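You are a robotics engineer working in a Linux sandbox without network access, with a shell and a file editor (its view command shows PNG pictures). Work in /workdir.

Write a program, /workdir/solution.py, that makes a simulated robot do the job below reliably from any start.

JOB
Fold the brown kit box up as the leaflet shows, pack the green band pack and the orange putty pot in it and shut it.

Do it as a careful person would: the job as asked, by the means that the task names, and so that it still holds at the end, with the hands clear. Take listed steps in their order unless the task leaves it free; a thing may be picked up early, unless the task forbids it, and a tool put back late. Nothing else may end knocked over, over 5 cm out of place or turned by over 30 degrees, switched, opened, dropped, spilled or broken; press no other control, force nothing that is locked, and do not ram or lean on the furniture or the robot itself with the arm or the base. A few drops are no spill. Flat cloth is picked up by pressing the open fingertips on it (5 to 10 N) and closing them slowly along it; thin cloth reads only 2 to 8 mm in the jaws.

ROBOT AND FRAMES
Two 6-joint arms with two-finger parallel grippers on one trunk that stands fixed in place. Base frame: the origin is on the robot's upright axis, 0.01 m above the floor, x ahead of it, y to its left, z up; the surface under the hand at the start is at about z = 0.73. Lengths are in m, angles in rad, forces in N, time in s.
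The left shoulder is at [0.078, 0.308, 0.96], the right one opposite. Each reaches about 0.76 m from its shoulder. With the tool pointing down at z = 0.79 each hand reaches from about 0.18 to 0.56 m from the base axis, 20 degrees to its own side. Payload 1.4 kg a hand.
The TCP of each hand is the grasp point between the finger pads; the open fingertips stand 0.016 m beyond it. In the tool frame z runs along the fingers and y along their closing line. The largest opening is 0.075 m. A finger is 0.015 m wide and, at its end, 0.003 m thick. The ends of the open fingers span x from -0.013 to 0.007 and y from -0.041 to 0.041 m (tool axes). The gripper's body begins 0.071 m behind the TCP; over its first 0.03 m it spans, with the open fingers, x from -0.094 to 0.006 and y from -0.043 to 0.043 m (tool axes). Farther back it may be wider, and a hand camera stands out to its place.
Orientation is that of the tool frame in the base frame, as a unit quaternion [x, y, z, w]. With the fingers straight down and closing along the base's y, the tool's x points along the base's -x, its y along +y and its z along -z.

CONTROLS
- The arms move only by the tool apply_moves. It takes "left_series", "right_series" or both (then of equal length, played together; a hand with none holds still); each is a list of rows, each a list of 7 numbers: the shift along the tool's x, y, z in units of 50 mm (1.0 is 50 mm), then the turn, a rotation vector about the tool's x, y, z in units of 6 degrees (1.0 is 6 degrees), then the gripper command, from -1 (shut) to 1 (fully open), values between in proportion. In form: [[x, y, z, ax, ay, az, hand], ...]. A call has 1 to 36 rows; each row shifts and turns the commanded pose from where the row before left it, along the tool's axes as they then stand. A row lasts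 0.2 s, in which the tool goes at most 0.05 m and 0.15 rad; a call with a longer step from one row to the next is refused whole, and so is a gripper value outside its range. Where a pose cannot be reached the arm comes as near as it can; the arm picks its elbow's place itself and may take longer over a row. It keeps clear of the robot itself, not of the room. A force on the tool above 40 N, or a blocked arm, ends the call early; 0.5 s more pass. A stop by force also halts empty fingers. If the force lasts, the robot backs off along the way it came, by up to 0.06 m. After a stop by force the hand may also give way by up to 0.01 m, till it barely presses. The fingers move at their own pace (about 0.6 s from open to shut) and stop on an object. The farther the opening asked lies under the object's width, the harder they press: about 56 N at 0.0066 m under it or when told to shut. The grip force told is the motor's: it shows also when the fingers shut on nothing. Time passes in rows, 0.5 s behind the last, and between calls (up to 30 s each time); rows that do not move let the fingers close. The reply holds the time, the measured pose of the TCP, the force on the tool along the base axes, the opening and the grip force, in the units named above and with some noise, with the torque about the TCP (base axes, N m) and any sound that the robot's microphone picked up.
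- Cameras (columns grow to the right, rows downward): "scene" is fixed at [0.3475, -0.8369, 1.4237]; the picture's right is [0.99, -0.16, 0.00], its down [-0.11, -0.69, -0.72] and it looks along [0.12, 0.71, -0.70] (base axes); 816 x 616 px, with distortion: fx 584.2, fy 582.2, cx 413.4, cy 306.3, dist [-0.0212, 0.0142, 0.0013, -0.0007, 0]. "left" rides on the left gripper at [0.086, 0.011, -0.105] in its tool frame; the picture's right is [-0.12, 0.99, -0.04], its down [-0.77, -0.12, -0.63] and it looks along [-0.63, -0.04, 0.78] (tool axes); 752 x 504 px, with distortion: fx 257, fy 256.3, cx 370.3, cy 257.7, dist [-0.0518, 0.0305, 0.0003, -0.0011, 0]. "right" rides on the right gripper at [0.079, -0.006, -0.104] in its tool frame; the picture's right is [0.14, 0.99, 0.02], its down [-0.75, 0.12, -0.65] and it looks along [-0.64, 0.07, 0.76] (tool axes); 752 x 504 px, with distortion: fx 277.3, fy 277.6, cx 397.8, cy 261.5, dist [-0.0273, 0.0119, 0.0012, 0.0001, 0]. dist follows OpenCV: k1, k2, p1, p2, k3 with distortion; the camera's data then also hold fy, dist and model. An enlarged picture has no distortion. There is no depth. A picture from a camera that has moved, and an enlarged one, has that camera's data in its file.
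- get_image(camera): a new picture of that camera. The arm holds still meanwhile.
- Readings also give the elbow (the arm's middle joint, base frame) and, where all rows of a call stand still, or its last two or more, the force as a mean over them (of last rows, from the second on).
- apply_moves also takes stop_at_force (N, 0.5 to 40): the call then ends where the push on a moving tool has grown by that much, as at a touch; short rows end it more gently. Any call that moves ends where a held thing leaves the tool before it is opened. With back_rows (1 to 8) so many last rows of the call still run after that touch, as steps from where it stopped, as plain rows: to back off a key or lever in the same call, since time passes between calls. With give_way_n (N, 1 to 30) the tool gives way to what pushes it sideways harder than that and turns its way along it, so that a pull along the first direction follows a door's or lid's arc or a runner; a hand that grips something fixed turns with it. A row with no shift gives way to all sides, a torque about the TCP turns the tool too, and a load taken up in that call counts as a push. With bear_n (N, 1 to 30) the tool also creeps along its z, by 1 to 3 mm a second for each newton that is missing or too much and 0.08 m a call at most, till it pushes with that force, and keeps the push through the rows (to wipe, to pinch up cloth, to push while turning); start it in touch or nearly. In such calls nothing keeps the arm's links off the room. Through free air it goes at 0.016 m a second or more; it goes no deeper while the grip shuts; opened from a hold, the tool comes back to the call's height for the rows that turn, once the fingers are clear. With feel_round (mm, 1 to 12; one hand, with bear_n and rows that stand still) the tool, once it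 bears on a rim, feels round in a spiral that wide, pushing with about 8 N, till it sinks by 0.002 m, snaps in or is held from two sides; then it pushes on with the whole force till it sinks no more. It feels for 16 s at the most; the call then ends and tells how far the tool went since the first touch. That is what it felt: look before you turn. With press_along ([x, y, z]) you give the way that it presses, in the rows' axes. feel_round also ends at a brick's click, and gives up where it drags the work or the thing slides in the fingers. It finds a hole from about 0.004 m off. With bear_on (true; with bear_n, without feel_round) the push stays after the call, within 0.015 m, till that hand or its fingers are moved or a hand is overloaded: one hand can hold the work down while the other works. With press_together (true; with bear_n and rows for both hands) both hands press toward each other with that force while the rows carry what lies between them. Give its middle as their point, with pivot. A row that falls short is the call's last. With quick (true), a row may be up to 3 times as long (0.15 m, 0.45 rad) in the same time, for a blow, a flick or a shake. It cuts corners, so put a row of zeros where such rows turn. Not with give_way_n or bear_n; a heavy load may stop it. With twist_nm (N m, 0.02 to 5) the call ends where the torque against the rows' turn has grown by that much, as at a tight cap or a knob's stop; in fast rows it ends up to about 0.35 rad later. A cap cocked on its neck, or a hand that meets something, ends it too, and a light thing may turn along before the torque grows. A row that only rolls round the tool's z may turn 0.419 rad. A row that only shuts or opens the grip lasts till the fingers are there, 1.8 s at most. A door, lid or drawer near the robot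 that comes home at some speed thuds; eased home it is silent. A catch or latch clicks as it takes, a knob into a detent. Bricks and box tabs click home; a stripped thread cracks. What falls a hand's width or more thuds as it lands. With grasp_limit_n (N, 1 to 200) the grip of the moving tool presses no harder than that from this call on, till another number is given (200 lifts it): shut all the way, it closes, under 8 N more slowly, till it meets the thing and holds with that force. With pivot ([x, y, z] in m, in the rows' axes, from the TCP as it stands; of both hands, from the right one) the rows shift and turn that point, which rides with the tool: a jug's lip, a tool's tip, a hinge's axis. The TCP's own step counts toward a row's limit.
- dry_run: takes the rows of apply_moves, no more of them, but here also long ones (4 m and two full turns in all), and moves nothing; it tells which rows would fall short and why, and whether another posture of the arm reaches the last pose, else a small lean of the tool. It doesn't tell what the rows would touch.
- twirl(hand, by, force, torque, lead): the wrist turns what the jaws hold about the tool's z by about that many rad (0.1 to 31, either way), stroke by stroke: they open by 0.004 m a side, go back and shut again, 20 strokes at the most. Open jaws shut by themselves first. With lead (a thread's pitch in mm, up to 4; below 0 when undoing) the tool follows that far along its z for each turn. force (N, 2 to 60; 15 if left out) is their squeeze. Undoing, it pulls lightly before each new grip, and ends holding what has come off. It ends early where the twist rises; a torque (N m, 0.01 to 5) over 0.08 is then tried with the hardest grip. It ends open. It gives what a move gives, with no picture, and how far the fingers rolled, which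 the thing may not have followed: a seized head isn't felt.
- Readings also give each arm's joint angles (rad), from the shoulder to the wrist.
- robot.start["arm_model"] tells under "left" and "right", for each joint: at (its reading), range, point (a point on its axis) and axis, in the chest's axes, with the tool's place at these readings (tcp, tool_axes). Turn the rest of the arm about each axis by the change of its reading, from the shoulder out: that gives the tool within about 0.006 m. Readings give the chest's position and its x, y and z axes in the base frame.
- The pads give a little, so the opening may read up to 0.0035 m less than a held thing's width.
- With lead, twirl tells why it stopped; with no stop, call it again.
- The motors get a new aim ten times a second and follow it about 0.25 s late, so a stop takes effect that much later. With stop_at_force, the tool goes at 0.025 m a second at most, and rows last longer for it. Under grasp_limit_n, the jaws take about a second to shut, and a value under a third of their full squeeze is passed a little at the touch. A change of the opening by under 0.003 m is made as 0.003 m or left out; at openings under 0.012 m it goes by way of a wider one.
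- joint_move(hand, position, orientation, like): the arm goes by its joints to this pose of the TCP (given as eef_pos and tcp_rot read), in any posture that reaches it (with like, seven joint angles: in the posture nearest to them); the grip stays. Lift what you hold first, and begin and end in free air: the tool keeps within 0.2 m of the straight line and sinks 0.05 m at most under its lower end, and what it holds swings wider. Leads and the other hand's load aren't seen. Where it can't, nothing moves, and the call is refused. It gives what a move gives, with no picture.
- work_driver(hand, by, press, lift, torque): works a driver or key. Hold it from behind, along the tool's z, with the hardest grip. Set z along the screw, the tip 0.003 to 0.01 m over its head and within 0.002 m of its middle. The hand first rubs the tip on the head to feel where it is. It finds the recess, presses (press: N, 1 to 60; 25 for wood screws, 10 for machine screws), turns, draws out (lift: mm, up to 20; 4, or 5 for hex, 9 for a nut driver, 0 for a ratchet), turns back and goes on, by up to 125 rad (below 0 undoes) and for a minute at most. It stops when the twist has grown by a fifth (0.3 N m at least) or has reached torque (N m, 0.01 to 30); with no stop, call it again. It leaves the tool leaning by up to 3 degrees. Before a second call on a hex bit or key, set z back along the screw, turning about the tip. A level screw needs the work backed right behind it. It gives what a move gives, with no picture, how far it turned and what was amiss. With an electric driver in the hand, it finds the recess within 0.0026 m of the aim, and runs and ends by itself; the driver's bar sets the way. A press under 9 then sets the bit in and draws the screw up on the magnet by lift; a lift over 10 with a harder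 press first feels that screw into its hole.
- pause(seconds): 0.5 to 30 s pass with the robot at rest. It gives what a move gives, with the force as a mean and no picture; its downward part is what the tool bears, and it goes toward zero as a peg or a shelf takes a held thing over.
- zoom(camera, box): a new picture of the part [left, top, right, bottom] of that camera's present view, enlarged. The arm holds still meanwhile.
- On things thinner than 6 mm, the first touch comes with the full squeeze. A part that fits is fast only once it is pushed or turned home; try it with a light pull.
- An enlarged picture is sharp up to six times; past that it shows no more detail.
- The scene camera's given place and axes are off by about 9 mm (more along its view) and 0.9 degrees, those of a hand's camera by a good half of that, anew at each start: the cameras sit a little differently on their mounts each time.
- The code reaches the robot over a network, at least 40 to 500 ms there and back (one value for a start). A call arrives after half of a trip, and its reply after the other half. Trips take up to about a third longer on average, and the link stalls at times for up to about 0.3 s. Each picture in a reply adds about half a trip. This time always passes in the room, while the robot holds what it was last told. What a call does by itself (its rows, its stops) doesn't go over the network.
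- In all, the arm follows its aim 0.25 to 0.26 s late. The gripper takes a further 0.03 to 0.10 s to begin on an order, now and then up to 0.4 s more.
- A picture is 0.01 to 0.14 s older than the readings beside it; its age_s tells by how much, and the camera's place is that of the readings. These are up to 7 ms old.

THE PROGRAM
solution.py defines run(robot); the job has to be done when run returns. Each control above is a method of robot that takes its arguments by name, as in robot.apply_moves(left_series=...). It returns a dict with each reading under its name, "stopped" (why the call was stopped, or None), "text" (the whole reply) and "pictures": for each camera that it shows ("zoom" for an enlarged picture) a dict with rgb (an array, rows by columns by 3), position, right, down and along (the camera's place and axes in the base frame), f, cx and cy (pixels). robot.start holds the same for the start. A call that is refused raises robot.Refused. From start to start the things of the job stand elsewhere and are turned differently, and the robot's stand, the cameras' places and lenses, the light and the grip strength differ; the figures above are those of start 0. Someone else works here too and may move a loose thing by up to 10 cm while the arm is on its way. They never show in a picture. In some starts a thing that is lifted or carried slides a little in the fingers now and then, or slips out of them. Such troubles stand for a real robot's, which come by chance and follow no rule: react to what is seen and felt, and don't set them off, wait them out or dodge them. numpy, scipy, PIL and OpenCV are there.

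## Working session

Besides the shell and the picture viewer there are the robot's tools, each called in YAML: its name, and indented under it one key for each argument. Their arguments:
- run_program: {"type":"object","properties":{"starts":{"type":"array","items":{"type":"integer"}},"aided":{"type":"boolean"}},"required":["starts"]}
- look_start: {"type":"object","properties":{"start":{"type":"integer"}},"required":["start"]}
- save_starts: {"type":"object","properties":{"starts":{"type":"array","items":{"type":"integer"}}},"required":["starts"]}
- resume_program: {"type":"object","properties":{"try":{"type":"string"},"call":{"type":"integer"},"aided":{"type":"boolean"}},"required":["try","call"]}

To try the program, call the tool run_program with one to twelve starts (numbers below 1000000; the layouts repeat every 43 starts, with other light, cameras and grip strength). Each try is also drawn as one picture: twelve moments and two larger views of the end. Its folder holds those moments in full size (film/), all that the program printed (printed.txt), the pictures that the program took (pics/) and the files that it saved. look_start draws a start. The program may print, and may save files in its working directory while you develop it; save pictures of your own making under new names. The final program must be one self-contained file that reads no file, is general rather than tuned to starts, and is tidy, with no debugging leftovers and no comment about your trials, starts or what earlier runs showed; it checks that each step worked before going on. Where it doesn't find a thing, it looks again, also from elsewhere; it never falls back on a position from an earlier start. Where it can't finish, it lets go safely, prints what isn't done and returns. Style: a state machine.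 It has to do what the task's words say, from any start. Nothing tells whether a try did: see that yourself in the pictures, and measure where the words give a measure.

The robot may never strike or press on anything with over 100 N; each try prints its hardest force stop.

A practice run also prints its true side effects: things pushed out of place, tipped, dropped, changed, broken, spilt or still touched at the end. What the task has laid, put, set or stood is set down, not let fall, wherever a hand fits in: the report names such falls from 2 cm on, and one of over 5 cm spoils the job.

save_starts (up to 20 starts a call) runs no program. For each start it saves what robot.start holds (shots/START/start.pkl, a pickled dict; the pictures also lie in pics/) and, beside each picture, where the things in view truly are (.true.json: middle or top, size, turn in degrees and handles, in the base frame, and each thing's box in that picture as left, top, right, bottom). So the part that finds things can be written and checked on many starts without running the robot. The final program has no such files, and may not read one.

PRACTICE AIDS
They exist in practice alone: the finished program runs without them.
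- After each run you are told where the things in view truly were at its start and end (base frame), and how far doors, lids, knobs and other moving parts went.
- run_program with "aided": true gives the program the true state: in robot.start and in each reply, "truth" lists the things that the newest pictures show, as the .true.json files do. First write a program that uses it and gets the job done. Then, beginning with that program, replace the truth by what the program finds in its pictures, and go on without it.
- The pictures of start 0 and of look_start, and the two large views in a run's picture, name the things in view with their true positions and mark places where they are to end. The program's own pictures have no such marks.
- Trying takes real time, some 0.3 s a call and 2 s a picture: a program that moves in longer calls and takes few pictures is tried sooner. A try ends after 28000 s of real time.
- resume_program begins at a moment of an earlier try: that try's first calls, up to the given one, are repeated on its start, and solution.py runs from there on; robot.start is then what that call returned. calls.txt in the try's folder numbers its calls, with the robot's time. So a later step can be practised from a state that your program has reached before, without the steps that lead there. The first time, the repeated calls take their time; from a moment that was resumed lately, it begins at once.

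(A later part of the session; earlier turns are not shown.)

```bash
cd /workdir && cat src/d_fit.py; sed -n 1,246p src/c_belief.py
```

```text
# ----------------------------------------------------------------------------
# Fitting the folded box to pictures
# ----------------------------------------------------------------------------

def edge_samples():
    """Points along the panels' edges: panel, place, outward normal, and which hinge it is."""
    rows = []
    for number, (name, panel) in enumerate(PANELS.items()):
        for a, b in zip(panel.outline, np.roll(panel.outline, -1, 0)):
            count = int(np.linalg.norm(b - a) / (4 * MM))
            normal = np.cross(unit(b - a), Z)
            if count < 3 or (name != "floor" and normal @ panel.outward < -0.999):
                continue
            hinges = [i for i, child in enumerate(PANELS.values())
                      if child.parent == name and normal @ child.outward > 0.999]
            for share in (np.arange(count) + 0.5) / count:
                point = a + (b - a) * share
                if name == "inner" and normal[1] > 0.9 and 33 * MM < abs(point[0]) < 66 * MM:
                    point = point + 3 * MM * Y
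                rows.append((number, point, normal, hinges[0] if hinges else 0))
    for x in np.r_[-65:-33:2.5, 35:67:2.5]:
        rows.append((0, np.array([x, 74.3, 0]) * MM, Y, -1))
    return [np.array(column) for column in zip(*rows)]


EDGE_PANEL, EDGE_POINT, EDGE_NORMAL, EDGE_HINGE = edge_samples()


def carried_by():
    """Which hinges (columns) move which panel (rows)."""
    table = np.zeros((len(PANELS), len(HINGES)))
    for row, name in enumerate(PANELS):
        while name != "floor":
            table[row, HINGES.index(name)] = 1
            name = PANELS[name].parent
    return table


CARRIED = carried_by()


def card_depths(frames, rays, margin):
    """For each panel and ray from the camera: at which multiple of the ray it is hit, or inf."""
    depths = np.full((len(frames), len(rays)), np.inf)
    for number, (pose, panel) in enumerate(zip(frames, PANELS.values())):
        eye, local = inverse(pose)[:3, 3], rays @ pose[:3, :3]
        normals = np.cross(unit(np.roll(panel.outline, -1, 0) - panel.outline), Z)
        limits = np.r_[(normals * panel.outline).sum(1) + margin, HALF_CARD, HALF_CARD]
        normals = np.vstack([normals, Z, -Z])
        rate = local @ normals.T + 1e-12
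        reach = (limits - normals @ eye) / rate
        enter = np.where(rate < 0, reach, 0).max(1)
        hit = enter < np.where(rate > 0, reach, np.inf).min(1)
        depths[number, hit] = enter[hit]
    return depths


class Sketch:
    """The edges of the box that a view should show."""

    def __init__(self, view, box_in_camera, angles):
        self.frames = np.array([box_in_camera @ f for f in panel_frames(angles).values()])
        rot = self.frames[EDGE_PANEL, :3, :3]
        points = np.einsum("nij,nj->ni", rot, EDGE_POINT) + self.frames[EDGE_PANEL, :3, 3]
        outward, face = np.einsum("nij,nj->ni", rot, EDGE_NORMAL), rot[:, :, 2]
        along = np.cross(face, outward)
        side = unit(np.cross(along, points))
        side *= np.sign((side * outward).sum(1) + 1e-12)[:, None]
        cut, slot = EDGE_HINGE == 0, EDGE_HINGE < 0
        lift = (side * face).sum(1)
        offset = np.where(cut[:, None], face * np.sign(lift)[:, None], side) * HALF_CARD
        scale = view.focal[0] / np.maximum(points[:, 2], 0.01)
        own = np.arange(len(PANELS))[:, None]
        own = (own == EDGE_PANEL) | ((own == EDGE_HINGE) & (EDGE_HINGE > 0))
        covered = np.where(own, np.inf, card_depths(self.frames, points, MM)).min(0)
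        covered = (1 - covered) * np.linalg.norm(points, axis=1) > 3 * MM
        beyond = points + offset + side * (3 / scale + MM)[:, None]
        free = np.isinf(card_depths(self.frames, beyond, 0).min(0))
        free &= np.isinf(card_depths(self.frames, beyond + side * 3 * MM, 0).min(0))
        towards = -face * np.sign((face * points).sum(1))[:, None] * HALF_CARD
        child = self.frames[np.maximum(EDGE_HINGE, 0), :3, 2]
        corner = (face + child) / np.maximum(1 + (face * child).sum(1), 0.7)[:, None]
        inner = (face * points).sum(1) < 0
        both = inner == ((child * points).sum(1) < 0)
        crease = np.where(inner[:, None], corner, -unit(corner)) * HALF_CARD
        offset = np.where(((EDGE_HINGE > 0) & both)[:, None], crease, offset)
        offset = np.where(slot[:, None], towards, offset)
        points = points + offset
        pixels = view.pixels(points)
        tangent = view.pixels(points + along * MM) - pixels
        normal = unit(tangent[:, ::-1] * [1, -1])
        normal *= np.sign(((view.pixels(points + side * MM) - pixels) * normal).sum(1))[:, None]
        other = np.where(slot[:, None], points + outward * 2.2 * MM, points - 2 * offset)
        width = np.abs(((view.pixels(other) - pixels) * normal).sum(1))
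        bend = np.abs(np.r_[0, list(angles.values())])[np.maximum(EDGE_HINGE, 0)]
        keep = ~covered & (points[:, 2] > 0.03) & view.inside(pixels, 5)
        keep &= (np.abs(points[:, :2]).max(1) < 1.7 * points[:, 2]) & (cut | slot | (bend > 30))
        keep &= sample(view.hidden, pixels) == 0
        self.points, self.pixels, self.normal = points[keep], pixels[keep], normal[keep]
        self.panel, self.free, self.slot = EDGE_PANEL[keep], (free & ~slot)[keep], slot[keep]
        self.crease = (EDGE_HINGE > 0)[keep]
        self.width = np.where(slot | (cut & ((outward * points).sum(1) < 0)), width, 0)[keep]
        self.scale = scale[keep]
        self.weight = np.minimum(np.linalg.norm(tangent, axis=1)[keep], 1.0)


def edge_strength(view, sketch, reach):
    """How much the picture looks like each sketched edge, at steps of a pixel across it."""
    steps = np.arange(-reach, reach + 1)[None, :, None]

    def across(image, shift):
        shift = np.reshape(shift, (-1, 1, 1))
        return sample(image, sketch.pixels[:, None] + sketch.normal[:, None] * (steps + shift))

    within, before, after, beyond = (across(view.smooth, shift) for shift in (-3 - sketch.width, -1, 1, 3))
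    cooler = np.log(within[..., 0] / within[..., 2] * beyond[..., 2] / beyond[..., 0])
    rise = (after - before)[..., 2] / beyond[..., 2] * (beyond[..., 2] > 1.1 * within[..., 2])
    contrast = np.mean([across(view.contrast, -share * sketch.width) for share in (0, 0.5, 1)], 0)
    contrast = 0.5 * np.tanh(np.maximum(contrast - 0.5, 0))
    on_dark = 0.5 * contrast * (beyond[..., 2] < within[..., 2])
    return np.where(sketch.free[:, None], np.maximum(3 * rise, on_dark) * (cooler > 0.15), contrast * (np.abs(cooler) < 0.2))


def fit_box(belief, views, rounds=8):
    """Updates the belief from pictures; gives the found and the sketched lengths of outline and of inner edges."""
    size = len(belief.mean)
    play = np.tile([0.0004] * 3 + [0.003] * 3, len(views))
    prior = np.r_[belief.mean, np.zeros(len(play))]
    cov = np.zeros((len(prior),) * 2)
    cov[:size, :size], cov[size:, size:] = belief.cov, np.diag(play ** 2)
    scales = np.sqrt(np.diag(cov))
    stiffness = np.linalg.inv(cov / np.outer(scales, scales)) / np.outer(scales, scales)
    state = prior.copy()
    for turn in range(rounds):
        parts, lengths = [], np.zeros((2, 2))
        for number, view in enumerate(views):
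            own = size + 6 * number + np.arange(6)
            camera, camera_slopes = belief.camera(view)
            camera = camera @ twist(state[own])
            sketch = Sketch(view, inverse(camera) @ belief.box, belief.angles)
            if len(sketch.points) < 10:
                continue
            pull = np.stack([((view.pixels(sketch.points + d * 1e-5) - sketch.pixels)
                              * sketch.normal).sum(1) * 1e5 for d in np.eye(3)], 1) @ camera[:3, :3].T
            wrench = np.c_[pull, np.cross(apply(camera, sketch.points), pull)]
            slopes = np.zeros((len(pull), len(state)))
            slopes[:, :size] = -wrench @ camera_slopes
            slopes[:, own] = -wrench @ twist_columns(camera[:3, :3], camera[:3, 3])
            slopes[:, belief.part["box"]] = wrench @ twist_columns(np.eye(3), belief.box[:3, 3])
            hinges = np.array([twist_columns(f[:3, :3], apply(f, PANELS[n].hinge))[:, 3:] @ PANELS[n].axis
                               for n, f in zip(HINGES, camera @ sketch.frames[1:])]).T
            slopes[:, belief.part["angles"]] = np.radians(wrench @ hinges) * CARRIED[sketch.panel]
            spread = np.sqrt(((slopes @ cov) * slopes).sum(1))
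            spread = np.minimum(spread, 20) * 0.55 ** turn + 0.4 + 0.3 * MM * sketch.scale
            reach = int(min(2.5 * spread.max(), 50)) + 2
            strength = edge_strength(view, sketch, reach)
            steps = np.arange(-reach, reach + 1)
            liked = strength * np.exp(-0.5 * (steps / (2 * spread[:, None] + 1)) ** 2)
            peak = (strength[:, 1:-1] >= strength[:, :-2]) & (strength[:, 1:-1] >= strength[:, 2:])
            best, rows = (liked[:, 1:-1] * peak).argmax(1) + 1, np.arange(len(pull))
            low, top, high = (strength[rows, best + k] for k in (-1, 0, 1))
            miss = steps[best] + np.clip((low - high) / np.minimum(2 * (low - 2 * top + high), -1e-6), -1, 1)
            noise = (1.0 + 0.9 * MM * sketch.scale) * np.where(sketch.free, 1, 1.5 + sketch.crease)
            trust = np.clip((top - 0.1) / 0.3, 0, 1) * sketch.weight / noise ** 2
            parts.append((slopes, miss, trust, spread))
            met = (top > 0.15) & (np.abs(miss) < 1 + MM * sketch.scale)
            lengths += [[sketch.weight[kind & met].sum(), sketch.weight[kind].sum()] for kind in (sketch.free, ~sketch.free)]
            view.debug = sketch, miss, top, met
        if not parts:
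            return lengths
        slopes, miss, trust, spread = (np.concatenate(p) for p in zip(*parts))
        change = np.zeros(len(state))
        for slack in (3, 2, 1.4):
            weight = trust / (1 + ((miss - slopes @ change) / (slack * spread)) ** 2) ** 2
            normal = stiffness + slopes.T @ (slopes * weight[:, None])
            change = np.linalg.solve(normal, slopes.T @ (weight * miss) + stiffness @ (prior - state))
        state = state + change
        belief.mean = state[:size].copy()
    posterior = np.linalg.inv(normal * np.outer(scales, scales)) * np.outer(scales, scales)
    belief.cov = (posterior + posterior.T)[:size, :size] / 2
    return lengths


def guesses(before, folds):
    """Angles to be tried, with their unlikeliness: all mixtures of listed angles, or shares of the expected folds."""
    if any(isinstance(angles, tuple) for angles in folds.values()):
        return [(dict(zip(folds, angles)), 0) for angles in itertools.product(*folds.values())]
    change = sum(abs(angle - before[name]) for name, angle in folds.items())
    return [({name: before[name] + share * (angle - before[name]) for name, angle in folds.items()}, 2 * abs(share - 1))
            for share in (np.linspace(0, 1.4, int(change / 9) + 3) if folds else [1])]


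# How well a belief matches pictures, and the share of the box's edges that was found in them.
Fit = collections.namedtuple("Fit", "score share belief")


def search_folds(belief, views, folds):
    """The best fit of the box for several guesses of how far the expected folds have come."""
    fits = []
    for angles, unlikeliness in guesses(belief.angles, folds):
        guess = copy.deepcopy(belief)
        for name, angle in angles.items():
            guess.expect(name, angle, 7)
        found, sketched = fit_box(guess, views).T
        score = (2 * found - sketched) @ (2, 1) - unlikeliness
        fits.append(Fit(score, found @ (2, 1) / (sketched @ (2, 1) + 20), guess))
    best = max(fits, key=lambda fit: fit.score)
    for score, _, rival in fits:
        for name in folds:
            if score > best.score - 5 and abs(rival.angles[name] - best.belief.angles[name]) > 10:
                best.belief.expect(name, best.belief.angles[name], 10)
    return best


def search_knocks(best, views, hinges):
    """Improves a fit where one of these hinges, or what carries it, is folded and may have been knocked."""
    for name in hinges:
        angles = best.belief.angles
        if max(angles[name], angles.get(PANELS[name].parent, 0)) > 5:
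            knocked = search_folds(best.belief, views, {name: tuple(angles[name] + np.array([-14, 0, 14]))})
            if knocked.score > best.score + 4:
                best = knocked
    return best


# ----------------------------------------------------------------------------
# What the robot believes: errors of arms and cameras, the box's place and its folds
# ----------------------------------------------------------------------------

def twist(values):
    return frame(rodrigues(values[3:]), values[:3])


def twist_columns(rot, point):
    """Base-frame twists of unit shifts along, and turns about, the axes rot through point."""
    out = np.zeros((6, 6))
    out[:3, :3] = out[3:, 3:] = rot
    out[:3, 3:] = np.cross(point, rot.T).T
    return out


class Belief:
    """One Gaussian over all that is not read exactly."""

    def __init__(self, start):
        links = np.tile([0.001] * 3 + [0.005] * 3, (6, 1))
        links[:, 3:] += JOINT_AXES * np.array([0.012, 0.035, 0.04, 0.04, 0.02, 0.05])[:, None]
        links[0, :3] = 0.002
        spreads = {"box": [0.1, 0.1, 0.015, 0.001, 0.001, 1.0],
                   "angles": [0.3] * len(HINGES),
                   "scene": [0.006, 0.006, 0.015, 0.012, 0.012, 0.012]}
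        self.mount = {}
        for hand in HANDS:
            spreads[hand + " links"] = links.ravel()
            spreads[hand + " sag"] = [1e-5, 0.002, 0.004, 0.008, 0.008, 1e-5]
            spreads[hand + " gain"] = [0.008, 0.012, 0.015, 0.012, 0.012, 0.008]
            spreads[hand] = [0.004, 0.004, 0.009, 0.008, 0.008, 0.008]
            model = start["arm_model"][hand]
            tool = frame(nearest_rotation(model["tool_axes"]), start[hand + "_eef_pos"])
            self.mount[hand] = inverse(tool) @ View(hand, start["pictures"][hand]).read
        self.part, at = {}, 0
        for name, values in spreads.items():
            self.part[name] = np.arange(at, at + len(values))
            at += len(values)
        self.mean = np.zeros(at)
        self.cov = np.diag(np.concatenate(list(spreads.values())) ** 2)

    def values(self, name):
        return self.mean[self.part[name]]

    @property
    def box(self):
        x, y, z, roll, pitch, yaw = self.values("box")
        return frame(rodrigues([roll, pitch, 0]) @ rodrigues(yaw * Z), (x, y, z))

    @property
    def yaw(self):
        return np.degrees(self.values("box")[5])

    @property
    def stand(self):
        return np.array([*self.values("box")[:2], self.yaw])

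    def box_at(self, stand):
        return frame(spin(Z, stand[2]), (*stand[:2], self.values("box")[2]))

    @property
    def angles(self):
        return dict(zip(HINGES, self.values("angles")))

    def index(self, hinge):
        return self.part["angles"][HINGES.index(hinge)]

    def doubt(self, hinge):
        return np.sqrt(self.cov[self.index(hinge), self.index(hinge)])

    def forget(self, index, value, spread):
        self.mean[index] = value
        self.cov[index, :] = self.cov[:, index] = 0
        self.cov[index, index] = spread ** 2

    def expect(self, hinge, degrees, spread):
        self.forget(self.index(hinge), degrees, spread)

    def expect_box(self, x, y, yaw, spread, turn):
        self.forget(0, x, spread)
        self.forget(1, y, spread)
        self.forget(5, np.radians(yaw), np.radians(turn))

    def loosen_box(self, spread, turn):
        self.expect_box(*self.box[:2, 3], self.yaw, spread, turn)

    def links(self, hand, read):
        """The true link frames when the tool is read at this pose."""
        joints = solve_joints(hand, read)[0]
        joints = (joints + self.values(hand + " sag") * weight_torques(hand, joints)
                  + self.values(hand + " gain") * (joints - JOINT_USUAL))
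        errors = self.values(hand + " links").reshape(6, 6)
        out, pose = [], frame(None, SHOULDER[hand])
        for point, axis, angle, error in zip(JOINT_POINTS, JOINT_AXES, joints, errors):
            rot = rodrigues(error[3:]) @ rodrigues(axis * angle)
            pose = pose @ frame(rot, point + error[:3] - rot @ point)
            out.append(pose)
        return out

    def true_pose(self, hand, read):
        solved = forward(hand, solve_joints(hand, read)[0])
        return self.links(hand, read)[-1] @ TOOL_AT_ZERO @ inverse(solved) @ read

    def read_pose(self, hand, true):
        """The reading at which the tool truly has this pose."""
        read = true
        for _ in range(3):
            read = read @ inverse(self.true_pose(hand, read)) @ true
        return read

    def tool_slopes(self, hand, read):
        """The tool's base-frame twist per unit of each unknown."""
        slopes = np.zeros((6, len(self.mean)))
        columns = [twist_columns(link[:3, :3], apply(link, point))
                   for link, point in zip(self.links(hand, read), JOINT_POINTS)]
        slopes[:, self.part[hand + " links"]] = np.hstack(columns)
        about_axes = np.array([c[:, 3:] @ a for c, a in zip(columns, JOINT_AXES)]).T
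        joints = solve_joints(hand, read)[0]
        slopes[:, self.part[hand + " sag"]] = about_axes * weight_torques(hand, joints)
        slopes[:, self.part[hand + " gain"]] = about_axes * (joints - JOINT_USUAL)
        return slopes

    def camera(self, view):
        """A view's true camera pose, and its base-frame twist per unit of each unknown."""
        if view.name == "scene":
            pose, slopes = view.read, np.zeros((6, len(self.mean)))
        else:
            read = view.read @ inverse(self.mount[view.name])
            pose = self.true_pose(view.name, read) @ self.mount[view.name]
            slopes = self.tool_slopes(view.name, read)
        pose = pose @ twist(self.values(view.name))
        slopes[:, self.part[view.name]] = twist_columns(pose[:3, :3], pose[:3, 3])
        return pose, slopes

    def measure(self, slopes, misses, noise):
        slopes = np.atleast_2d(slopes)
        spread = slopes @ self.cov @ slopes.T + np.eye(len(slopes)) * noise ** 2
        gain = self.cov @ slopes.T @ np.linalg.inv(spread)
        self.mean = self.mean + gain @ np.atleast_1d(misses)
        self.cov = self.cov - gain @ spread @ gain.T


# ----------------------------------------------------------------------------
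# Pictures
# ----------------------------------------------------------------------------

def nearest_rotation(axes):
    left, _, right = np.linalg.svd(np.array(axes, float).T)
    return left @ right


class View:
    """A picture with its camera's data."""

    def __init__(self, name, picture):
        self.name = name
        self.rgb = np.asarray(picture["rgb"])
        self.size = np.array(self.rgb.shape[1::-1])
        self.read = frame(nearest_rotation([picture[k] for k in ("right", "down", "along")]),
                          picture["position"])
        self.focal = np.array([picture["f"], picture.get("fy", picture["f"])])
        self.centre = np.array([picture["cx"], picture["cy"]])
        self.dist = np.array(picture.get("dist", np.zeros(5)), float)
        self.smooth = cv2.GaussianBlur(self.rgb.astype(np.float32), (0, 0), 0.8) + 8
        self.hidden = np.zeros(self.rgb.shape[:2], np.uint8)

    def contrast(self):
        """The steepness of the brightness, beyond what grain and soft shading give round about."""
        grey = np.log(self.smooth.mean(2) + 10)
        steep = np.hypot(*np.gradient(grey))
        usual = cv2.medianBlur(np.minimum(steep * 2000, 255).astype(np.uint8), 21) / np.float32(2000)
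        return cv2.GaussianBlur(steep, (0, 0), 0.7) / (2 * usual + 0.012)

    def pixels(self, points):
        """Pixels of points given in the camera's frame."""
        xy = np.clip(points[..., :2] / np.maximum(points[..., 2:], 1e-3), -50, 50)
        x, y = xy[..., 0], xy[..., 1]
        r2 = np.minimum(x * x + y * y, 4.0)
        k1, k2, p1, p2, k3 = self.dist
        gain = 1 + r2 * (k1 + r2 * (k2 + r2 * k3))
        bent = np.stack([x * gain + 2 * p1 * x * y + p2 * (r2 + 2 * x * x),
                         y * gain + p1 * (r2 + 2 * y * y) + 2 * p2 * x * y], -1)
        return bent * self.focal + self.centre

    def inside(self, pixels, border=3):
        return ((pixels > border) & (pixels < self.size - 1 - border)).all(-1)

    def hide(self, parts):
        """Marks the pixels covered by convex parts, given in the camera's frame."""
        for part in parts:
            shares = np.linspace(0, 1, 5)[:, None, None, None]
            points = (part[:, None] * shares + part[None] * (1 - shares)).reshape(-1, 3)
            points = points[points[:, 2] > 0.02]
            if len(points) > 3:
                hull = cv2.convexHull(self.pixels(points).astype(np.int32))
                cv2.fillConvexPoly(self.hidden, hull, 1)
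        self.hidden = cv2.dilate(self.hidden, np.ones((9, 9), np.uint8))


def sample(image, pixels):
    flat = np.clip(pixels.reshape(-1, pixels.shape[-2], 2), -9, 9999).astype(np.float32)
    values = cv2.remap(image, flat, None, cv2.INTER_LINEAR, borderMode=cv2.BORDER_REPLICATE)
    return values.reshape(pixels.shape[:-1] + image.shape[2:])


def find_fingertips(belief, hand, views):
    """Corrects a hand camera's mount by where it sees its own open fingertips."""
    view = views[0]
    grey = np.median([v.smooth[..., :2].mean(2) / np.percentile(v.smooth[..., :2], 70)
                      for v in views], 0).astype(np.float32)
    corners = np.array([[6.3, -39, 15.4], [6.3, 39, 15.4]]) * MM

    def project(points, change=np.zeros(6)):
        mount = belief.mount[hand] @ twist(belief.values(hand) + change)
        return view.pixels(apply(inverse(mount), points))

    found = []
    for corner in corners:
        at = project(corner)
        up = unit(at - project(corner - 0.01 * Z + np.sign(corner[1]) * 0.001 * Y))
        across = np.array([-up[1], up[0]])
        steps = np.arange(-45, 45, 0.25)
        patch = sample(grey, at - steps[:, None, None] * up + steps[None, :, None] * across)
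        limit = (np.percentile(patch[-100:], 8) + np.percentile(patch[:100], 30)) / 2
        labels = cv2.connectedComponents((patch < limit).astype(np.uint8))[1]
        counts = np.bincount(labels[-20:].ravel())[1:]
        if not counts.any():
            return False
        rows, columns = np.nonzero(labels == 1 + counts.argmax())
        top = rows.min()
        if top == 0:
            return False
        found.append(at - steps[top] * up + steps[columns[rows < top + 8]].mean() * across)
    prior = belief.mean.copy(), belief.cov.copy()
    for _ in range(3):
        slopes = np.zeros((4, len(belief.mean)))
        slopes[:, belief.part[hand]] = np.array(
            [(project(corners, d * 1e-5) - project(corners)).ravel() * 1e5 for d in np.eye(6)]).T
        misses = (np.array(found) - project(corners)).ravel() + slopes @ (belief.mean - prior[0])
        belief.mean, belief.cov = prior
        belief.measure(slopes, misses, 0.5)
    return True
```

```bash
cd /workdir && cat src/i_table.py
```

```text
# ----------------------------------------------------------------------------
# The table from above
# ----------------------------------------------------------------------------

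CELL = 4 * MM
SHADOW = PLATFORM[0][1] + 0.025
CORNER = np.array([-0.1, -0.8, 0])
GRID = CORNER + np.stack(np.mgrid[:260, :350, :1], -1)[:, :, 0] * CELL


def painted(shapes, size=GRID.shape[:2], corner=CORNER):
    """A map with the convex hulls of these sets of points filled in."""
    out = np.zeros(size, np.float32)
    for points in shapes:
        cells = np.round((points - corner)[:, 1::-1] / CELL * 16).astype(np.int32)
        cv2.fillConvexPoly(out, cv2.convexHull(cells), 1, shift=4)
    return out


def grown(area, distance):
    return cv2.distanceTransform((area == 0).astype(np.uint8), cv2.DIST_L2, 5) * CELL <= distance


def outlines(angles):
    return [apply(pose, PANELS[name].outline) for name, pose in panel_frames(angles).items()]


class Overhead:
    """A view laid onto a level plane, with its colours as logarithms relative to the table's."""

    def __init__(self, belief, view, height=0.0):
        camera = belief.camera(view)[0]
        self.eye, self.level = camera[:3, 3], belief.box[2, 3] + height
        points = apply(inverse(camera), GRID + self.level * Z)
        pixels = view.pixels(points)
        self.seen = view.inside(pixels) & (sample(view.hidden, pixels) == 0)
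        self.seen &= np.abs(points[..., :2]).max(-1) < 1.6 * points[..., 2]
        self.seen &= np.linalg.norm(points, axis=-1) < 3 * (self.eye[2] - self.level)
        colour = np.log(sample(view.smooth, pixels))
        self.colour = colour - self.table_colour(colour)
        self.warmth = self.colour[..., 0] - self.colour[..., 2]

    def table_colour(self, colour):
        """The usual colour of the brighter parts before the robot."""
        middle = colour[self.seen & (np.linalg.norm(GRID - (0.5, -0.25, 0), axis=-1) < 0.3)]
        if not len(middle):
            return np.zeros(3)
        return np.median(middle[middle[:, 2] > np.percentile(middle[:, 2], 92) - 0.25], 0)

    def card(self):
        """From 1 where it shows card to -1 where it shows something else."""
        return (np.clip(np.minimum(self.warmth - 0.2, 0.8 - self.warmth) / 0.07, -1, 1) * self.seen).astype(np.float32)

    def cast(self, points):
        """Where points appear on the plane."""
        rays = points - self.eye
        return self.eye + rays * ((self.level - self.eye[2]) / np.minimum(rays[:, 2:], -0.03))


def locate_box(belief, views, turns):
    """Searches the table for the box as it is believed to be folded; gives how well it matches, up to 1."""
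    overheads = [Overhead(belief, view) for view in views]
    half, centre = 100, belief.box[:3, 3]
    cards = [np.pad(overhead.card(), half) for overhead in overheads]
    best = -np.inf,
    for yaw in belief.yaw + np.asarray(turns):
        shapes = [apply(frame(spin(Z, yaw), centre), outline) for outline in outlines(belief.angles)]
        masks = [painted(map(overhead.cast, shapes), (2 * half + 1,) * 2, centre - half * CELL) for overhead in overheads]
        scores = sum(cv2.matchTemplate(card, mask, cv2.TM_CCORR) for card, mask in zip(cards, masks))
        best = max(best, (scores.max(), yaw, np.unravel_index(scores.argmax(), scores.shape), masks))
    score, yaw, (row, column), masks = best
    seen = sum((np.abs(card[row:row + 2 * half + 1, column:column + 2 * half + 1]) * mask).sum()
               for card, mask in zip(cards, masks))
    belief.expect_box(*GRID[row, column, :2], (yaw + 180) % 360 - 180, 12 * MM, 3)
    return score / (seen + 300)


def prism(points, low, high):
    return np.vstack([np.asarray(points) * [1, 1, 0] + level * Z for level in (low, high)])


class TableMap:
    """What surrounds the flat blank: the table's near edge, the instruments on its left, and loose things."""

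    def __init__(self, belief, views):
        overheads = [Overhead(belief, view) for view in views]
        colours = np.ma.array([o.colour for o in overheads], mask=[np.dstack([~o.seen] * 3) for o in overheads])
        colour = np.ma.median(colours, 0).data
        warmth = colour[..., 0] - colour[..., 2]
        self.centre = belief.box[:3, 3]
        blank = painted(apply(belief.box, outline) for outline in outlines({}))
        seen = ~colours.mask.all((0, 3))
        self.known = seen & ~grown(blank, 6 * MM)
        self.dark = (colour.mean(2) < -0.4) & (warmth > -0.4) & (GRID[..., 0] > SHADOW)
        self.fence = self.border(90, 14)
        self.brink = self.border(bearing_of(self.fence[0]) + 90, 4)
        within = (self.support(GRID) > 0.02) & (self.before_fence(GRID) > 8 * MM) & (GRID[..., 0] > SHADOW)
        things = (np.abs(warmth - 0.07) > 0.14) | (colours.mean(3).max(0).filled(0) < -0.5)
        things = (np.where(self.known, things, warmth < -0.2) & seen & within).astype(np.uint8)
        things = cv2.morphologyEx(things, cv2.MORPH_OPEN, np.ones((3, 3)))
        table = self.centre[2]
        self.pieces, self.covered = {}, np.zeros((0, 3))
        for number, contour in enumerate(cv2.findContours(things, cv2.RETR_EXTERNAL, cv2.CHAIN_APPROX_NONE)[0]):
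            columns, rows = cv2.convexHull(contour)[:, 0].T
            hull = GRID[rows, columns]
            if 100 < cv2.contourArea(contour) and np.linalg.norm(hull - (0.42, -0.2, 0), axis=1).min() < 0.42:
                area = (painted([hull]) > 0) & (things > 0)
                heap = np.median(colour[area]) < -0.55 and np.median(warmth[area]) < -0.3
                self.pieces["cloth" if heap else "flat", number] = prism(hull, 0, table + (0.07 if heap else 0.01))
                if heap:
                    self.covered = np.vstack([self.covered, GRID[area & grown(blank, CELL)]])
        taken = painted(self.pieces.values()) + (self.before_fence(GRID) < 0) > 0
        outside, inside = (cv2.distanceTransform(area.astype(np.uint8), cv2.DIST_L2, 5) for area in (~taken, taken))
        self.spare = (outside - inside) * CELL
        for (way, distance), start, height in ((self.fence, 10 * MM, 0.125), (self.brink, 0, 0)):
            corners = [way * (distance + depth) + np.cross(way, Z) * along for depth in (start, 1) for along in (-1, 1)]
            self.pieces["border", height] = prism(corners, 0, table + height)

    def border(self, bearing, play):
        """The straight line, roughly across this bearing, at which the bright table ends: its normal and distance."""
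        best = 0.2, 0.3 + self.centre @ heading(bearing), tuple(heading(bearing))
        near = self.known & (np.abs((GRID - self.centre) @ heading(bearing + 90)) < 0.33)
        for way in map(heading, bearing + np.arange(-play, play + 0.1, 0.5)):
            bins = np.clip(((GRID - self.centre)[near] @ way / CELL).astype(int), 0, 120)
            share = np.bincount(bins, self.dark[near], 121) / (np.bincount(bins, minlength=121) + 4)
            rise = np.correlate(share, [-0.1] * 6 + [-0.2] * 2 + [0.5] * 2) - 0.002 * np.arange(112)
            step = rise[15:].argmax() + 15
            best = max(best, (rise[step], (step + 8) * CELL + self.centre @ way, tuple(way)))
        return np.array(best[2]), best[1]

    def clearance(self, points):
        return sample(self.spare, (points - CORNER)[..., 1::-1] / CELL)

    def support(self, points):
        """How far points are within the table's near edge."""
        return self.brink[1] - points @ self.brink[0]

    def before_fence(self, points):
        return self.fence[1] - points @ self.fence[0]


# ----------------------------------------------------------------------------
# The things to be packed
# ----------------------------------------------------------------------------

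ROUND = np.array([heading(angle) for angle in range(5, 360, 10)])
MAT = 10 * MM


class Item:
    """A flat thing of a strong colour; its pose is that of the middle of its underside."""

    def __init__(self, name, size, corner, edge, tint, berths):
        self.name, self.size, self.tint = name, np.array(size) * MM, np.array(tint)
        self.round = size[0] == size[1]
        core, rises = np.sign(ROUND) * (self.size / 2 - corner * MM), np.radians([0, 45, 90])
        self.body = np.vstack([prism(core + ROUND * (corner - edge + edge * np.sin(rise)) * MM, low, self.size[2] - low)
                               for rise, low in zip(rises, edge * (1 - np.cos(rises)) * MM)])
        self.berths = [frame(spin(Z, yaw), (sx * x * MM, sy * y * MM, 0)) for x, y, yaw in berths
                       for sx in (1, -1) for sy in (1, -1)]
        self.pose, self.grip, self.packed = None, None, None

    def rays(self, view):
        """The camera's rays that show its colour, and which of them are in plain sight."""
        colour = np.log(view.smooth)
        colour -= np.median(colour[colour[..., 2] >= np.percentile(colour[..., 2], 90)], 0)
        strength = ((colour @ self.tint.T).min(2) * (view.smooth.max(2) > 35)).astype(np.float32)
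        broad = cv2.morphologyEx(strength, cv2.MORPH_OPEN, np.ones((5, 5)))
        labels = cv2.connectedComponents((strength > np.clip(broad + 0.15, 0.25, 1)).astype(np.uint8))[1]
        pixels = np.argwhere(np.isin(labels, labels[broad > 1.1]))[:, ::-1]
        if not len(pixels):
            return np.zeros((0, 3)), np.zeros(0, bool)
        flat = cv2.undistortPoints(((pixels - view.centre) / view.focal)[:, None], np.eye(3), view.dist)[:, 0]
        return np.c_[flat, np.ones(len(flat))], view.inside(pixels) & (view.hidden[pixels[:, 1], pixels[:, 0]] == 0)

    def fit(self, camera, rays, plain, guesses, spreads):
        """The pose near one of the guesses whose outline best matches the rays, and the share that matches."""
        reach = rays @ ROUND.T
        plain, reach = plain[reach.argmax(0)], reach.max(0)

        def misses(change, guess):
            body = apply(inverse(camera) @ guess @ twist(change * spreads), self.body)
            depth = np.maximum(body[:, 2:], 0.01)
            off = ((body / depth @ ROUND.T).max(0) - reach)[plain] / (0.004 + MM / depth.mean())
            return np.r_[np.sign(off) * np.sqrt(np.log1p(off ** 2)), change]

        result, guess = min(((least_squares(misses, np.zeros(6), max_nfev=40, args=(guess,)), guess)
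                             for guess in guesses), key=lambda found: found[0].cost)
        return guess @ twist(result.x * spreads), (np.abs(result.fun[:-6]) < 1.35).sum() / len(ROUND)

    def find(self, belief, table_map, view):
        """Its pose where a view shows it lying, and how much of its outline matches."""
        camera = belief.camera(view)[0]
        rays, plain = self.rays(view)
        ways = rays @ camera[:3, :3].T
        spots = camera[:3, 3] + ways * ((belief.box[2, 3] + self.size[2] - camera[2, 3]) / np.minimum(ways[:, 2:], -0.01))
        on_table = (table_map.before_fence(spots) > -0.03) & (table_map.support(spots) > 0)
        on_table &= np.linalg.norm((spots - (0.5, -0.1, 0))[:, :2], axis=1) < 0.42
        if on_table.sum() < 60:
            return None, 0
        own = on_table & (np.linalg.norm(spots - np.median(spots[on_table], 0), axis=1) < self.size[0] + 0.02)
        middle = np.append(cv2.minAreaRect(spots[own if own.any() else on_table, :2].astype(np.float32))[0], belief.box[2, 3])
        in_box = (np.abs(apply(inverse(belief.box), middle)) < 0.08).all()
        middle[2] += HALF_CARD if in_box else MAT * (table_map.clearance(middle[None])[0] < 0.01) - HALF_CARD
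        guesses = [frame(spin(Z, yaw), middle) for yaw in range(0, 1 if self.round else 180, 30)]
        return self.fit(camera, rays[own], plain[own], guesses, (0.03, 0.03, 0.0005, 0.002, 0.002, 0 if self.round else 0.6))


def make_items():
    return [Item("green band pack", (100, 46, 18), 9, 8, [(-2.5, 2.5, 0), (0, 5, -5)], [(38, 0, 90), (20, 24, 0)]),
            Item("orange putty pot", (56, 56, 24), 28, 2, [(1.9, -0.95, -0.95), (2.65, -2.65, 0)], [(42, 28, 0)])]
```

```bash
cd /workdir && ./L 077:10 250 620 | cut -c1-170 | head -120
```

```text
/workdir/runs/077_start10
#261 fit r 0.73 d [-11 1 2] -1 ffe=85/87 CK
#261 stand [412 -152 9] -6.1 0
#261 stand [395 -155 5] -0.2 0
#262 roomiest 31.6 1 Grip right near at-0 f1 p1 g0
#272 fit rs 0.71 d [-15 2 1] -1 near=68/79
#272 roomiest -6.5 83 Tuck left near at0 f1 p25 t30 l-4 g55
#272 TROUBLE the hands have no room for the next step
#281 stand [398 -156 8] -3.8 0
#281 roomiest 32.7 1 Grip right near at-0 f1 p0 g0
#288 roomiest -5.2 82 Tuck left near at0 f1 p25 t30 l-2 g42
#288 TROUBLE the hands have no room for the next step
#297 fit lr 0.82 d [-17 0 2] -1 nfe=-14~10/-1
#297 stand [399 -152 8] -5.9 0
#297 stand [395 -155 5] 0.0 0
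#297 roomiest 34.0 1 Grip right near at-1 f1 p-0 g0
#304 roomiest -3.7 67 Tuck left near at0 f1 p25 t30 l-6 g45
#318 felt 4.9
#338 fit l 0.77 d [-16 -4 5] -1 nfe=76/75 CK CK
#338 Prise left inner at-0 f1 p-1 g61
#361 felt 2.2
#367 fit l 0.80 d [-17 -1 5] -1 front=-0/0 rim=11~5/10 inner=7~5/7 CK
#367 stand [399 -151 8] -4.0 0
#367 stand [395 -155 5] -3.0 0
#368 roomiest 20.8 1 Grip right near at-0 f1 p0 g0
#375 fit rs 0.80 d [-15 -4 5] -1 near=75/79
#375 roomiest 8.4 11 Push left inner at-11 f1 p-13 g53
#378 fit r 0.82 d [-7 -11 5] -2 rim=15~3/10
#380 fit r 0.78 d [-8 -11 5] -2 rim=14~3/10
#389 fit l 0.83 d [-15 -4 5] -1 rim=14~3/10 inner=3~4/7
#391 fit l 0.85 d [-15 -4 5] -1 rim=14~3/10
#403 fit l 0.77 d [-18 -4 5] -1 front=39/40 rim=24~5/21 inner=8~5/11 near=78/74 CK
#403 Clasp left inner at4 f1 p-10 g0
#403 Roll left inner at4 f1 p-10 g0
#405 fit l 0.70 d [-19 -5 5] -1 near=78/74
#410 A front=81 rim=39 inner=21 near=73 far=66 nfe=88 ffe=92
#419 A front=94 rim=45 inner=35 near=80 far=76 nfe=117 ffe=126
#434 A front=89 rim=38 inner=110 near=85 far=85 nfe=90 ffe=90
#437 A front=90 rim=44 inner=120 near=87 far=87 nfe=90 ffe=90
#440 fit r 0.71 d [-5 -7 4] 0 rim=57/52
#443 fit r 0.67 d [-5 -8 2] -1 tilt1 
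#453 roomiest 4.0 24
#454 TEXT None ['left hand out of reach, approached as far as the arm can: row 8 (row 8: the arm would meet the other arm; short by 0.002 m and 0.105 rad)']
#454 TROUBLE a move was cut short
#456 TEXT None ['right hand out of reach, approached as far as the arm can: row 7 (row 7: the arm would meet the other arm; short by 0.007 m and 0.0 rad)']
#466 fit lr 0.82 d [-18 -7 5] 0 front=54/54 rim=24~4/31 inner=77~4/72 nfe=62~6/80
#466 roomiest 13.2 2 Grip right far at10 f-1 p4 g0
#469 fit r 0.71 d [-8 -11 5] -1 rim=26~4/31 nfe=63~5/80
#471 fit r 0.68 d [-7 -11 5] -1 nfe=64~5/80
#475 fit rs 0.84 d [-9 -7 6] -2 rim=37~4/31 inner=67~3/72 nfe=68~4/79
#475 Clasp left inner at11 f1 p-10 g0
#475 Roll left inner at11 f1 p-10 g0
#486 fit l 0.83 d [-17 -8 5] -1 rim=40~3/31 inner=64~3/72 nfe=69~4/79
#488 fit l 0.84 d [-18 -9 5] -1 rim=39/31 inner=65/72 nfe=69~4/79
#493 A front=69 rim=32 inner=73 far=79 nfe=101 ffe=102
#500 A front=86 rim=29 inner=76 far=89 nfe=127 ffe=128
#513 A front=88 rim=30 inner=77 far=92 nfe=130 ffe=133
#528 A front=87 rim=27 inner=80 near=91 far=92 nfe=128 ffe=132
#544 A front=88 rim=29 inner=78 near=91 far=92 nfe=129 ffe=132
#545 TROUBLE the inner wall jams
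#556 fit lr 0.82 d [-19 -9 6] -2 front=53/54 rim=33~4/32 inner=72~4/72 nfe=68~4/79
#556 Clasp left inner at24 f1 p-9 g0
#556 Roll left inner at24 f1 p-9 g0
#570 fit l 0.70 d [-17 -9 5] -1 nfe=68~4/79
#572 fit l 0.78 d [-17 -8 5] -1 nfe=69~4/79
#577 A front=67 rim=32 inner=74 far=79 nfe=100 ffe=102
#583 A front=76 rim=31 inner=74 far=82 nfe=110 ffe=113
#594 A front=64 rim=37 inner=70 far=79 nfe=96 ffe=98
#607 A front=64 rim=39 inner=69 far=80 nfe=96 ffe=98
```

```bash
cd /workdir && ./L 077:13 500 | cut -c1-170 | head -60; ./L 077:12 530 | grep -v ' stand ' | cut -c1-170 | head -50
```

```text
/workdir/runs/077_start13
#502 fit l 0.89 d [-3 2 -3] 1 rim=89/83 inner=89/96
#511 fit r 0.83 d [-4 2 -3] 1 rim=89/83 inner=89/96
#523 fit r 0.76 d [-2 1 -3] 1 rim=89/83 inner=89/96 flap=68/66 CK CK
#524 roomiest 18.6 1 Grip right near at-1 f1 p0 g0
#527 fit r 0.65 d [1 -1 -3] 1 rim=89/83 inner=89/96
#531 fit rs 0.80 d [-0 1 -3] 1 rim=89/83 inner=89/96
#531 Prise right lid at-0 f-1 p1 g69
#536 fit l 0.82 d [-1 1 -2] 1 rim=89/83 inner=89/96
#544 fit r 0.77 d [-3 1 -2] 0 rim=89/83 inner=89/96
#558 fit r 0.82 d [-4 0 -2] 0 rim=89/83 inner=89/96 lid=17/16 CK
#558 Poke right lid at-0 f-1 p5 s0.1 g0 Clamp left front at-20 f1 p-3 l4 g32
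#562 fit l 0.82 d [-3 1 -2] 1 rim=89/83 inner=89/96
#567 fit r 0.61 d [-4 1 -2] 1 rim=89/83 inner=89/96
#570 TROUBLE the fingers came down on the card
#579 fit lr 0.80 d [0 -1 -2] 0 rim=89/83 inner=89/96
#579 stand [379 -31 2] -10.1 0
#579 stand [385 -31 3] -10.3 0
#579 stand [385 -31 -7] -5.6 0
#579 stand [385 -31 13] -5.1 0
#579 stand [410 -30 3] -10.2 0
#579 stand [360 -32 3] -10.3 0
#579 stand [385 -66 3] -10.1 0
#579 stand [385 4 3] -10.1 0
#579 stand [360 -32 -15] -10.8 0
#579 stand [410 -30 21] -9.5 0
#579 TROUBLE the hands have no room for the next step
#585 fit lr 0.83 d [-1 0 -3] 0 rim=89/83 inner=90/96
#585 stand [378 -30 2] -10.6 0
#585 stand [385 -31 3] -11.2 0
#585 stand [385 -31 -7] -5.9 0
#585 stand [385 -31 13] -5.1 0
#585 stand [410 -30 3] -11.0 0
#585 stand [360 -32 3] -10.6 0
#585 stand [385 -66 3] -11.0 0
#585 stand [385 4 3] -10.7 0
#585 stand [360 -32 -15] -11.1 0
#585 stand [410 -30 21] -9.9 0
#585 TROUBLE the hands have no room for the next step
#591 fit lr 0.83 d [-2 0 -2] 0 rim=89/83 inner=90/96
#591 stand [377 -30 2] -10.7 0
#591 stand [385 -31 3] -10.6 0
#591 stand [385 -31 -7] -5.8 0
#591 stand [385 -31 13] -4.9 0
#591 stand [410 -30 3] -10.7 0
#591 stand [360 -32 3] -10.6 0
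#591 stand [385 -66 3] -10.8 0
#591 stand [385 4 3] -10.7 0
#591 stand [360 -32 -15] -10.6 0
#591 stand [410 -30 21] -10.0 0
#591 TROUBLE the hands have no room for the next step
#597 fit lr 0.82 d [-1 0 -3] 0 rim=89/83 inner=90/96 nw=107/92

/workdir/runs/077_start12
#532 A back=91 lid=24
#536 fit lr 0.79 d [0 -10 -2] 0 rim=89/81 inner=89/98 back=41/42 lid=24/22 CK CK
#539 item orang 0.97 [709 3 753] 0 [701 10 768] 167.0 0
#539 item green 1.0 [691 105 753] 88 [686 110 765] -92.0 0
#541 item green 1.0 [693 103 753] 88 [686 110 765] -92.0 0
#541 item orang 1.0 [711 1 753] 0 [701 10 768] 167.0 0
#541 Take left green e180 s55 t20 l51 r2 a0 g75
#541 Put left 34,-3 y-69 l35 r0 [14.4 20.3 8]
#541 Nudge left v25 t65 l49
#543 item green 0.92 [693 104 753] 87 [686 110 765] -92.0 0 CK550
#552 item orang 0.97 [711 1 753] 0 [701 10 768] 167.0 0
#552 item green 1.0 [747 113 753] 124 [741 118 765] -57.0 0
#554 item green 1.0 [747 111 753] 125 [741 118 765] -57.0 0
#554 item orang 1.0 [710 1 753] 0 [701 10 768] 167.0 0
#554 Take left orang e-25 s0 t-10 l55 r10 a-9 g75
#554 Put left -33,-7 y-3 l35 r0 [34.5 60.6 8.6]
#556 item orang 0.94 [711 -2 753] 0 [701 10 768] 167.0 0 CK561
#561 roomiest 8.3 12 Put left -33,-4 y-3 l35 r-0 [34.7 65.3 8.3]
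#563 in hand 0.33 [14.3 -0.8 -4.1] [-0.2 8.4 0]
#563 fit l 0.76 d [0 -9 -2] 0 rim=89/81 inner=89/98
#568 item orang 0.78 [381 -12 746] 0 [369 -4 761] -154.0 0
#570 item green 1.0 [743 111 753] 125 [741 118 765] -57.0 0
#570 TROUBLE the hands have no room for the next step
#577 fit lr 0.76 d [2 -8 -3] 0 rim=89/81 inner=89/98
#581 item green 1.0 [746 115 752] 125 [741 118 765] -57.0 0
#581 TROUBLE the hands have no room for the next step
#588 fit lr 0.77 d [2 -7 -2] 0 rim=89/81 inner=89/98
#592 item green 1.0 [746 114 753] 125 [741 118 765] -57.0 0
#592 TROUBLE the hands have no room for the next step
#599 fit lr 0.77 d [2 -7 -2] 0 rim=89/81 inner=89/98
#603 item green 1.0 [745 114 753] 124 [741 118 765] -57.0 0
#603 TROUBLE the hands have no room for the next step
#610 fit lr 0.72 d [2 -6 -2] 0 rim=89/81 inner=89/98
#614 item green 1.0 [745 115 753] 125 [741 118 765] -57.0 0
#614 TROUBLE the hands have no room for the next step
#621 fit lr 0.70 d [2 -5 -2] 0 rim=89/81 inner=89/98
#625 item green 1.0 [747 117 753] 125 [741 118 765] -57.0 0
#625 TROUBLE the hands have no room for the next step
#632 fit lr 0.69 d [3 -6 -2] 0 rim=89/81 inner=89/98
#636 item green 1.0 [747 117 753] 125 [741 118 765] -57.0 0
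#636 TROUBLE the hands have no room for the next step
#643 fit lr 0.73 d [2 -5 -2] 0 rim=89/81 inner=89/98
#647 item green 1.0 [748 118 754] 124 [741 118 765] -57.0 0
#647 TROUBLE the hands have no room for the next step
#654 fit lr 0.72 d [2 -5 -2] 0 rim=89/81 inner=89/98
#658 item green 1.0 [746 118 753] 125 [741 118 765] -57.0 0
#658 TROUBLE the hands have no room for the next step
```

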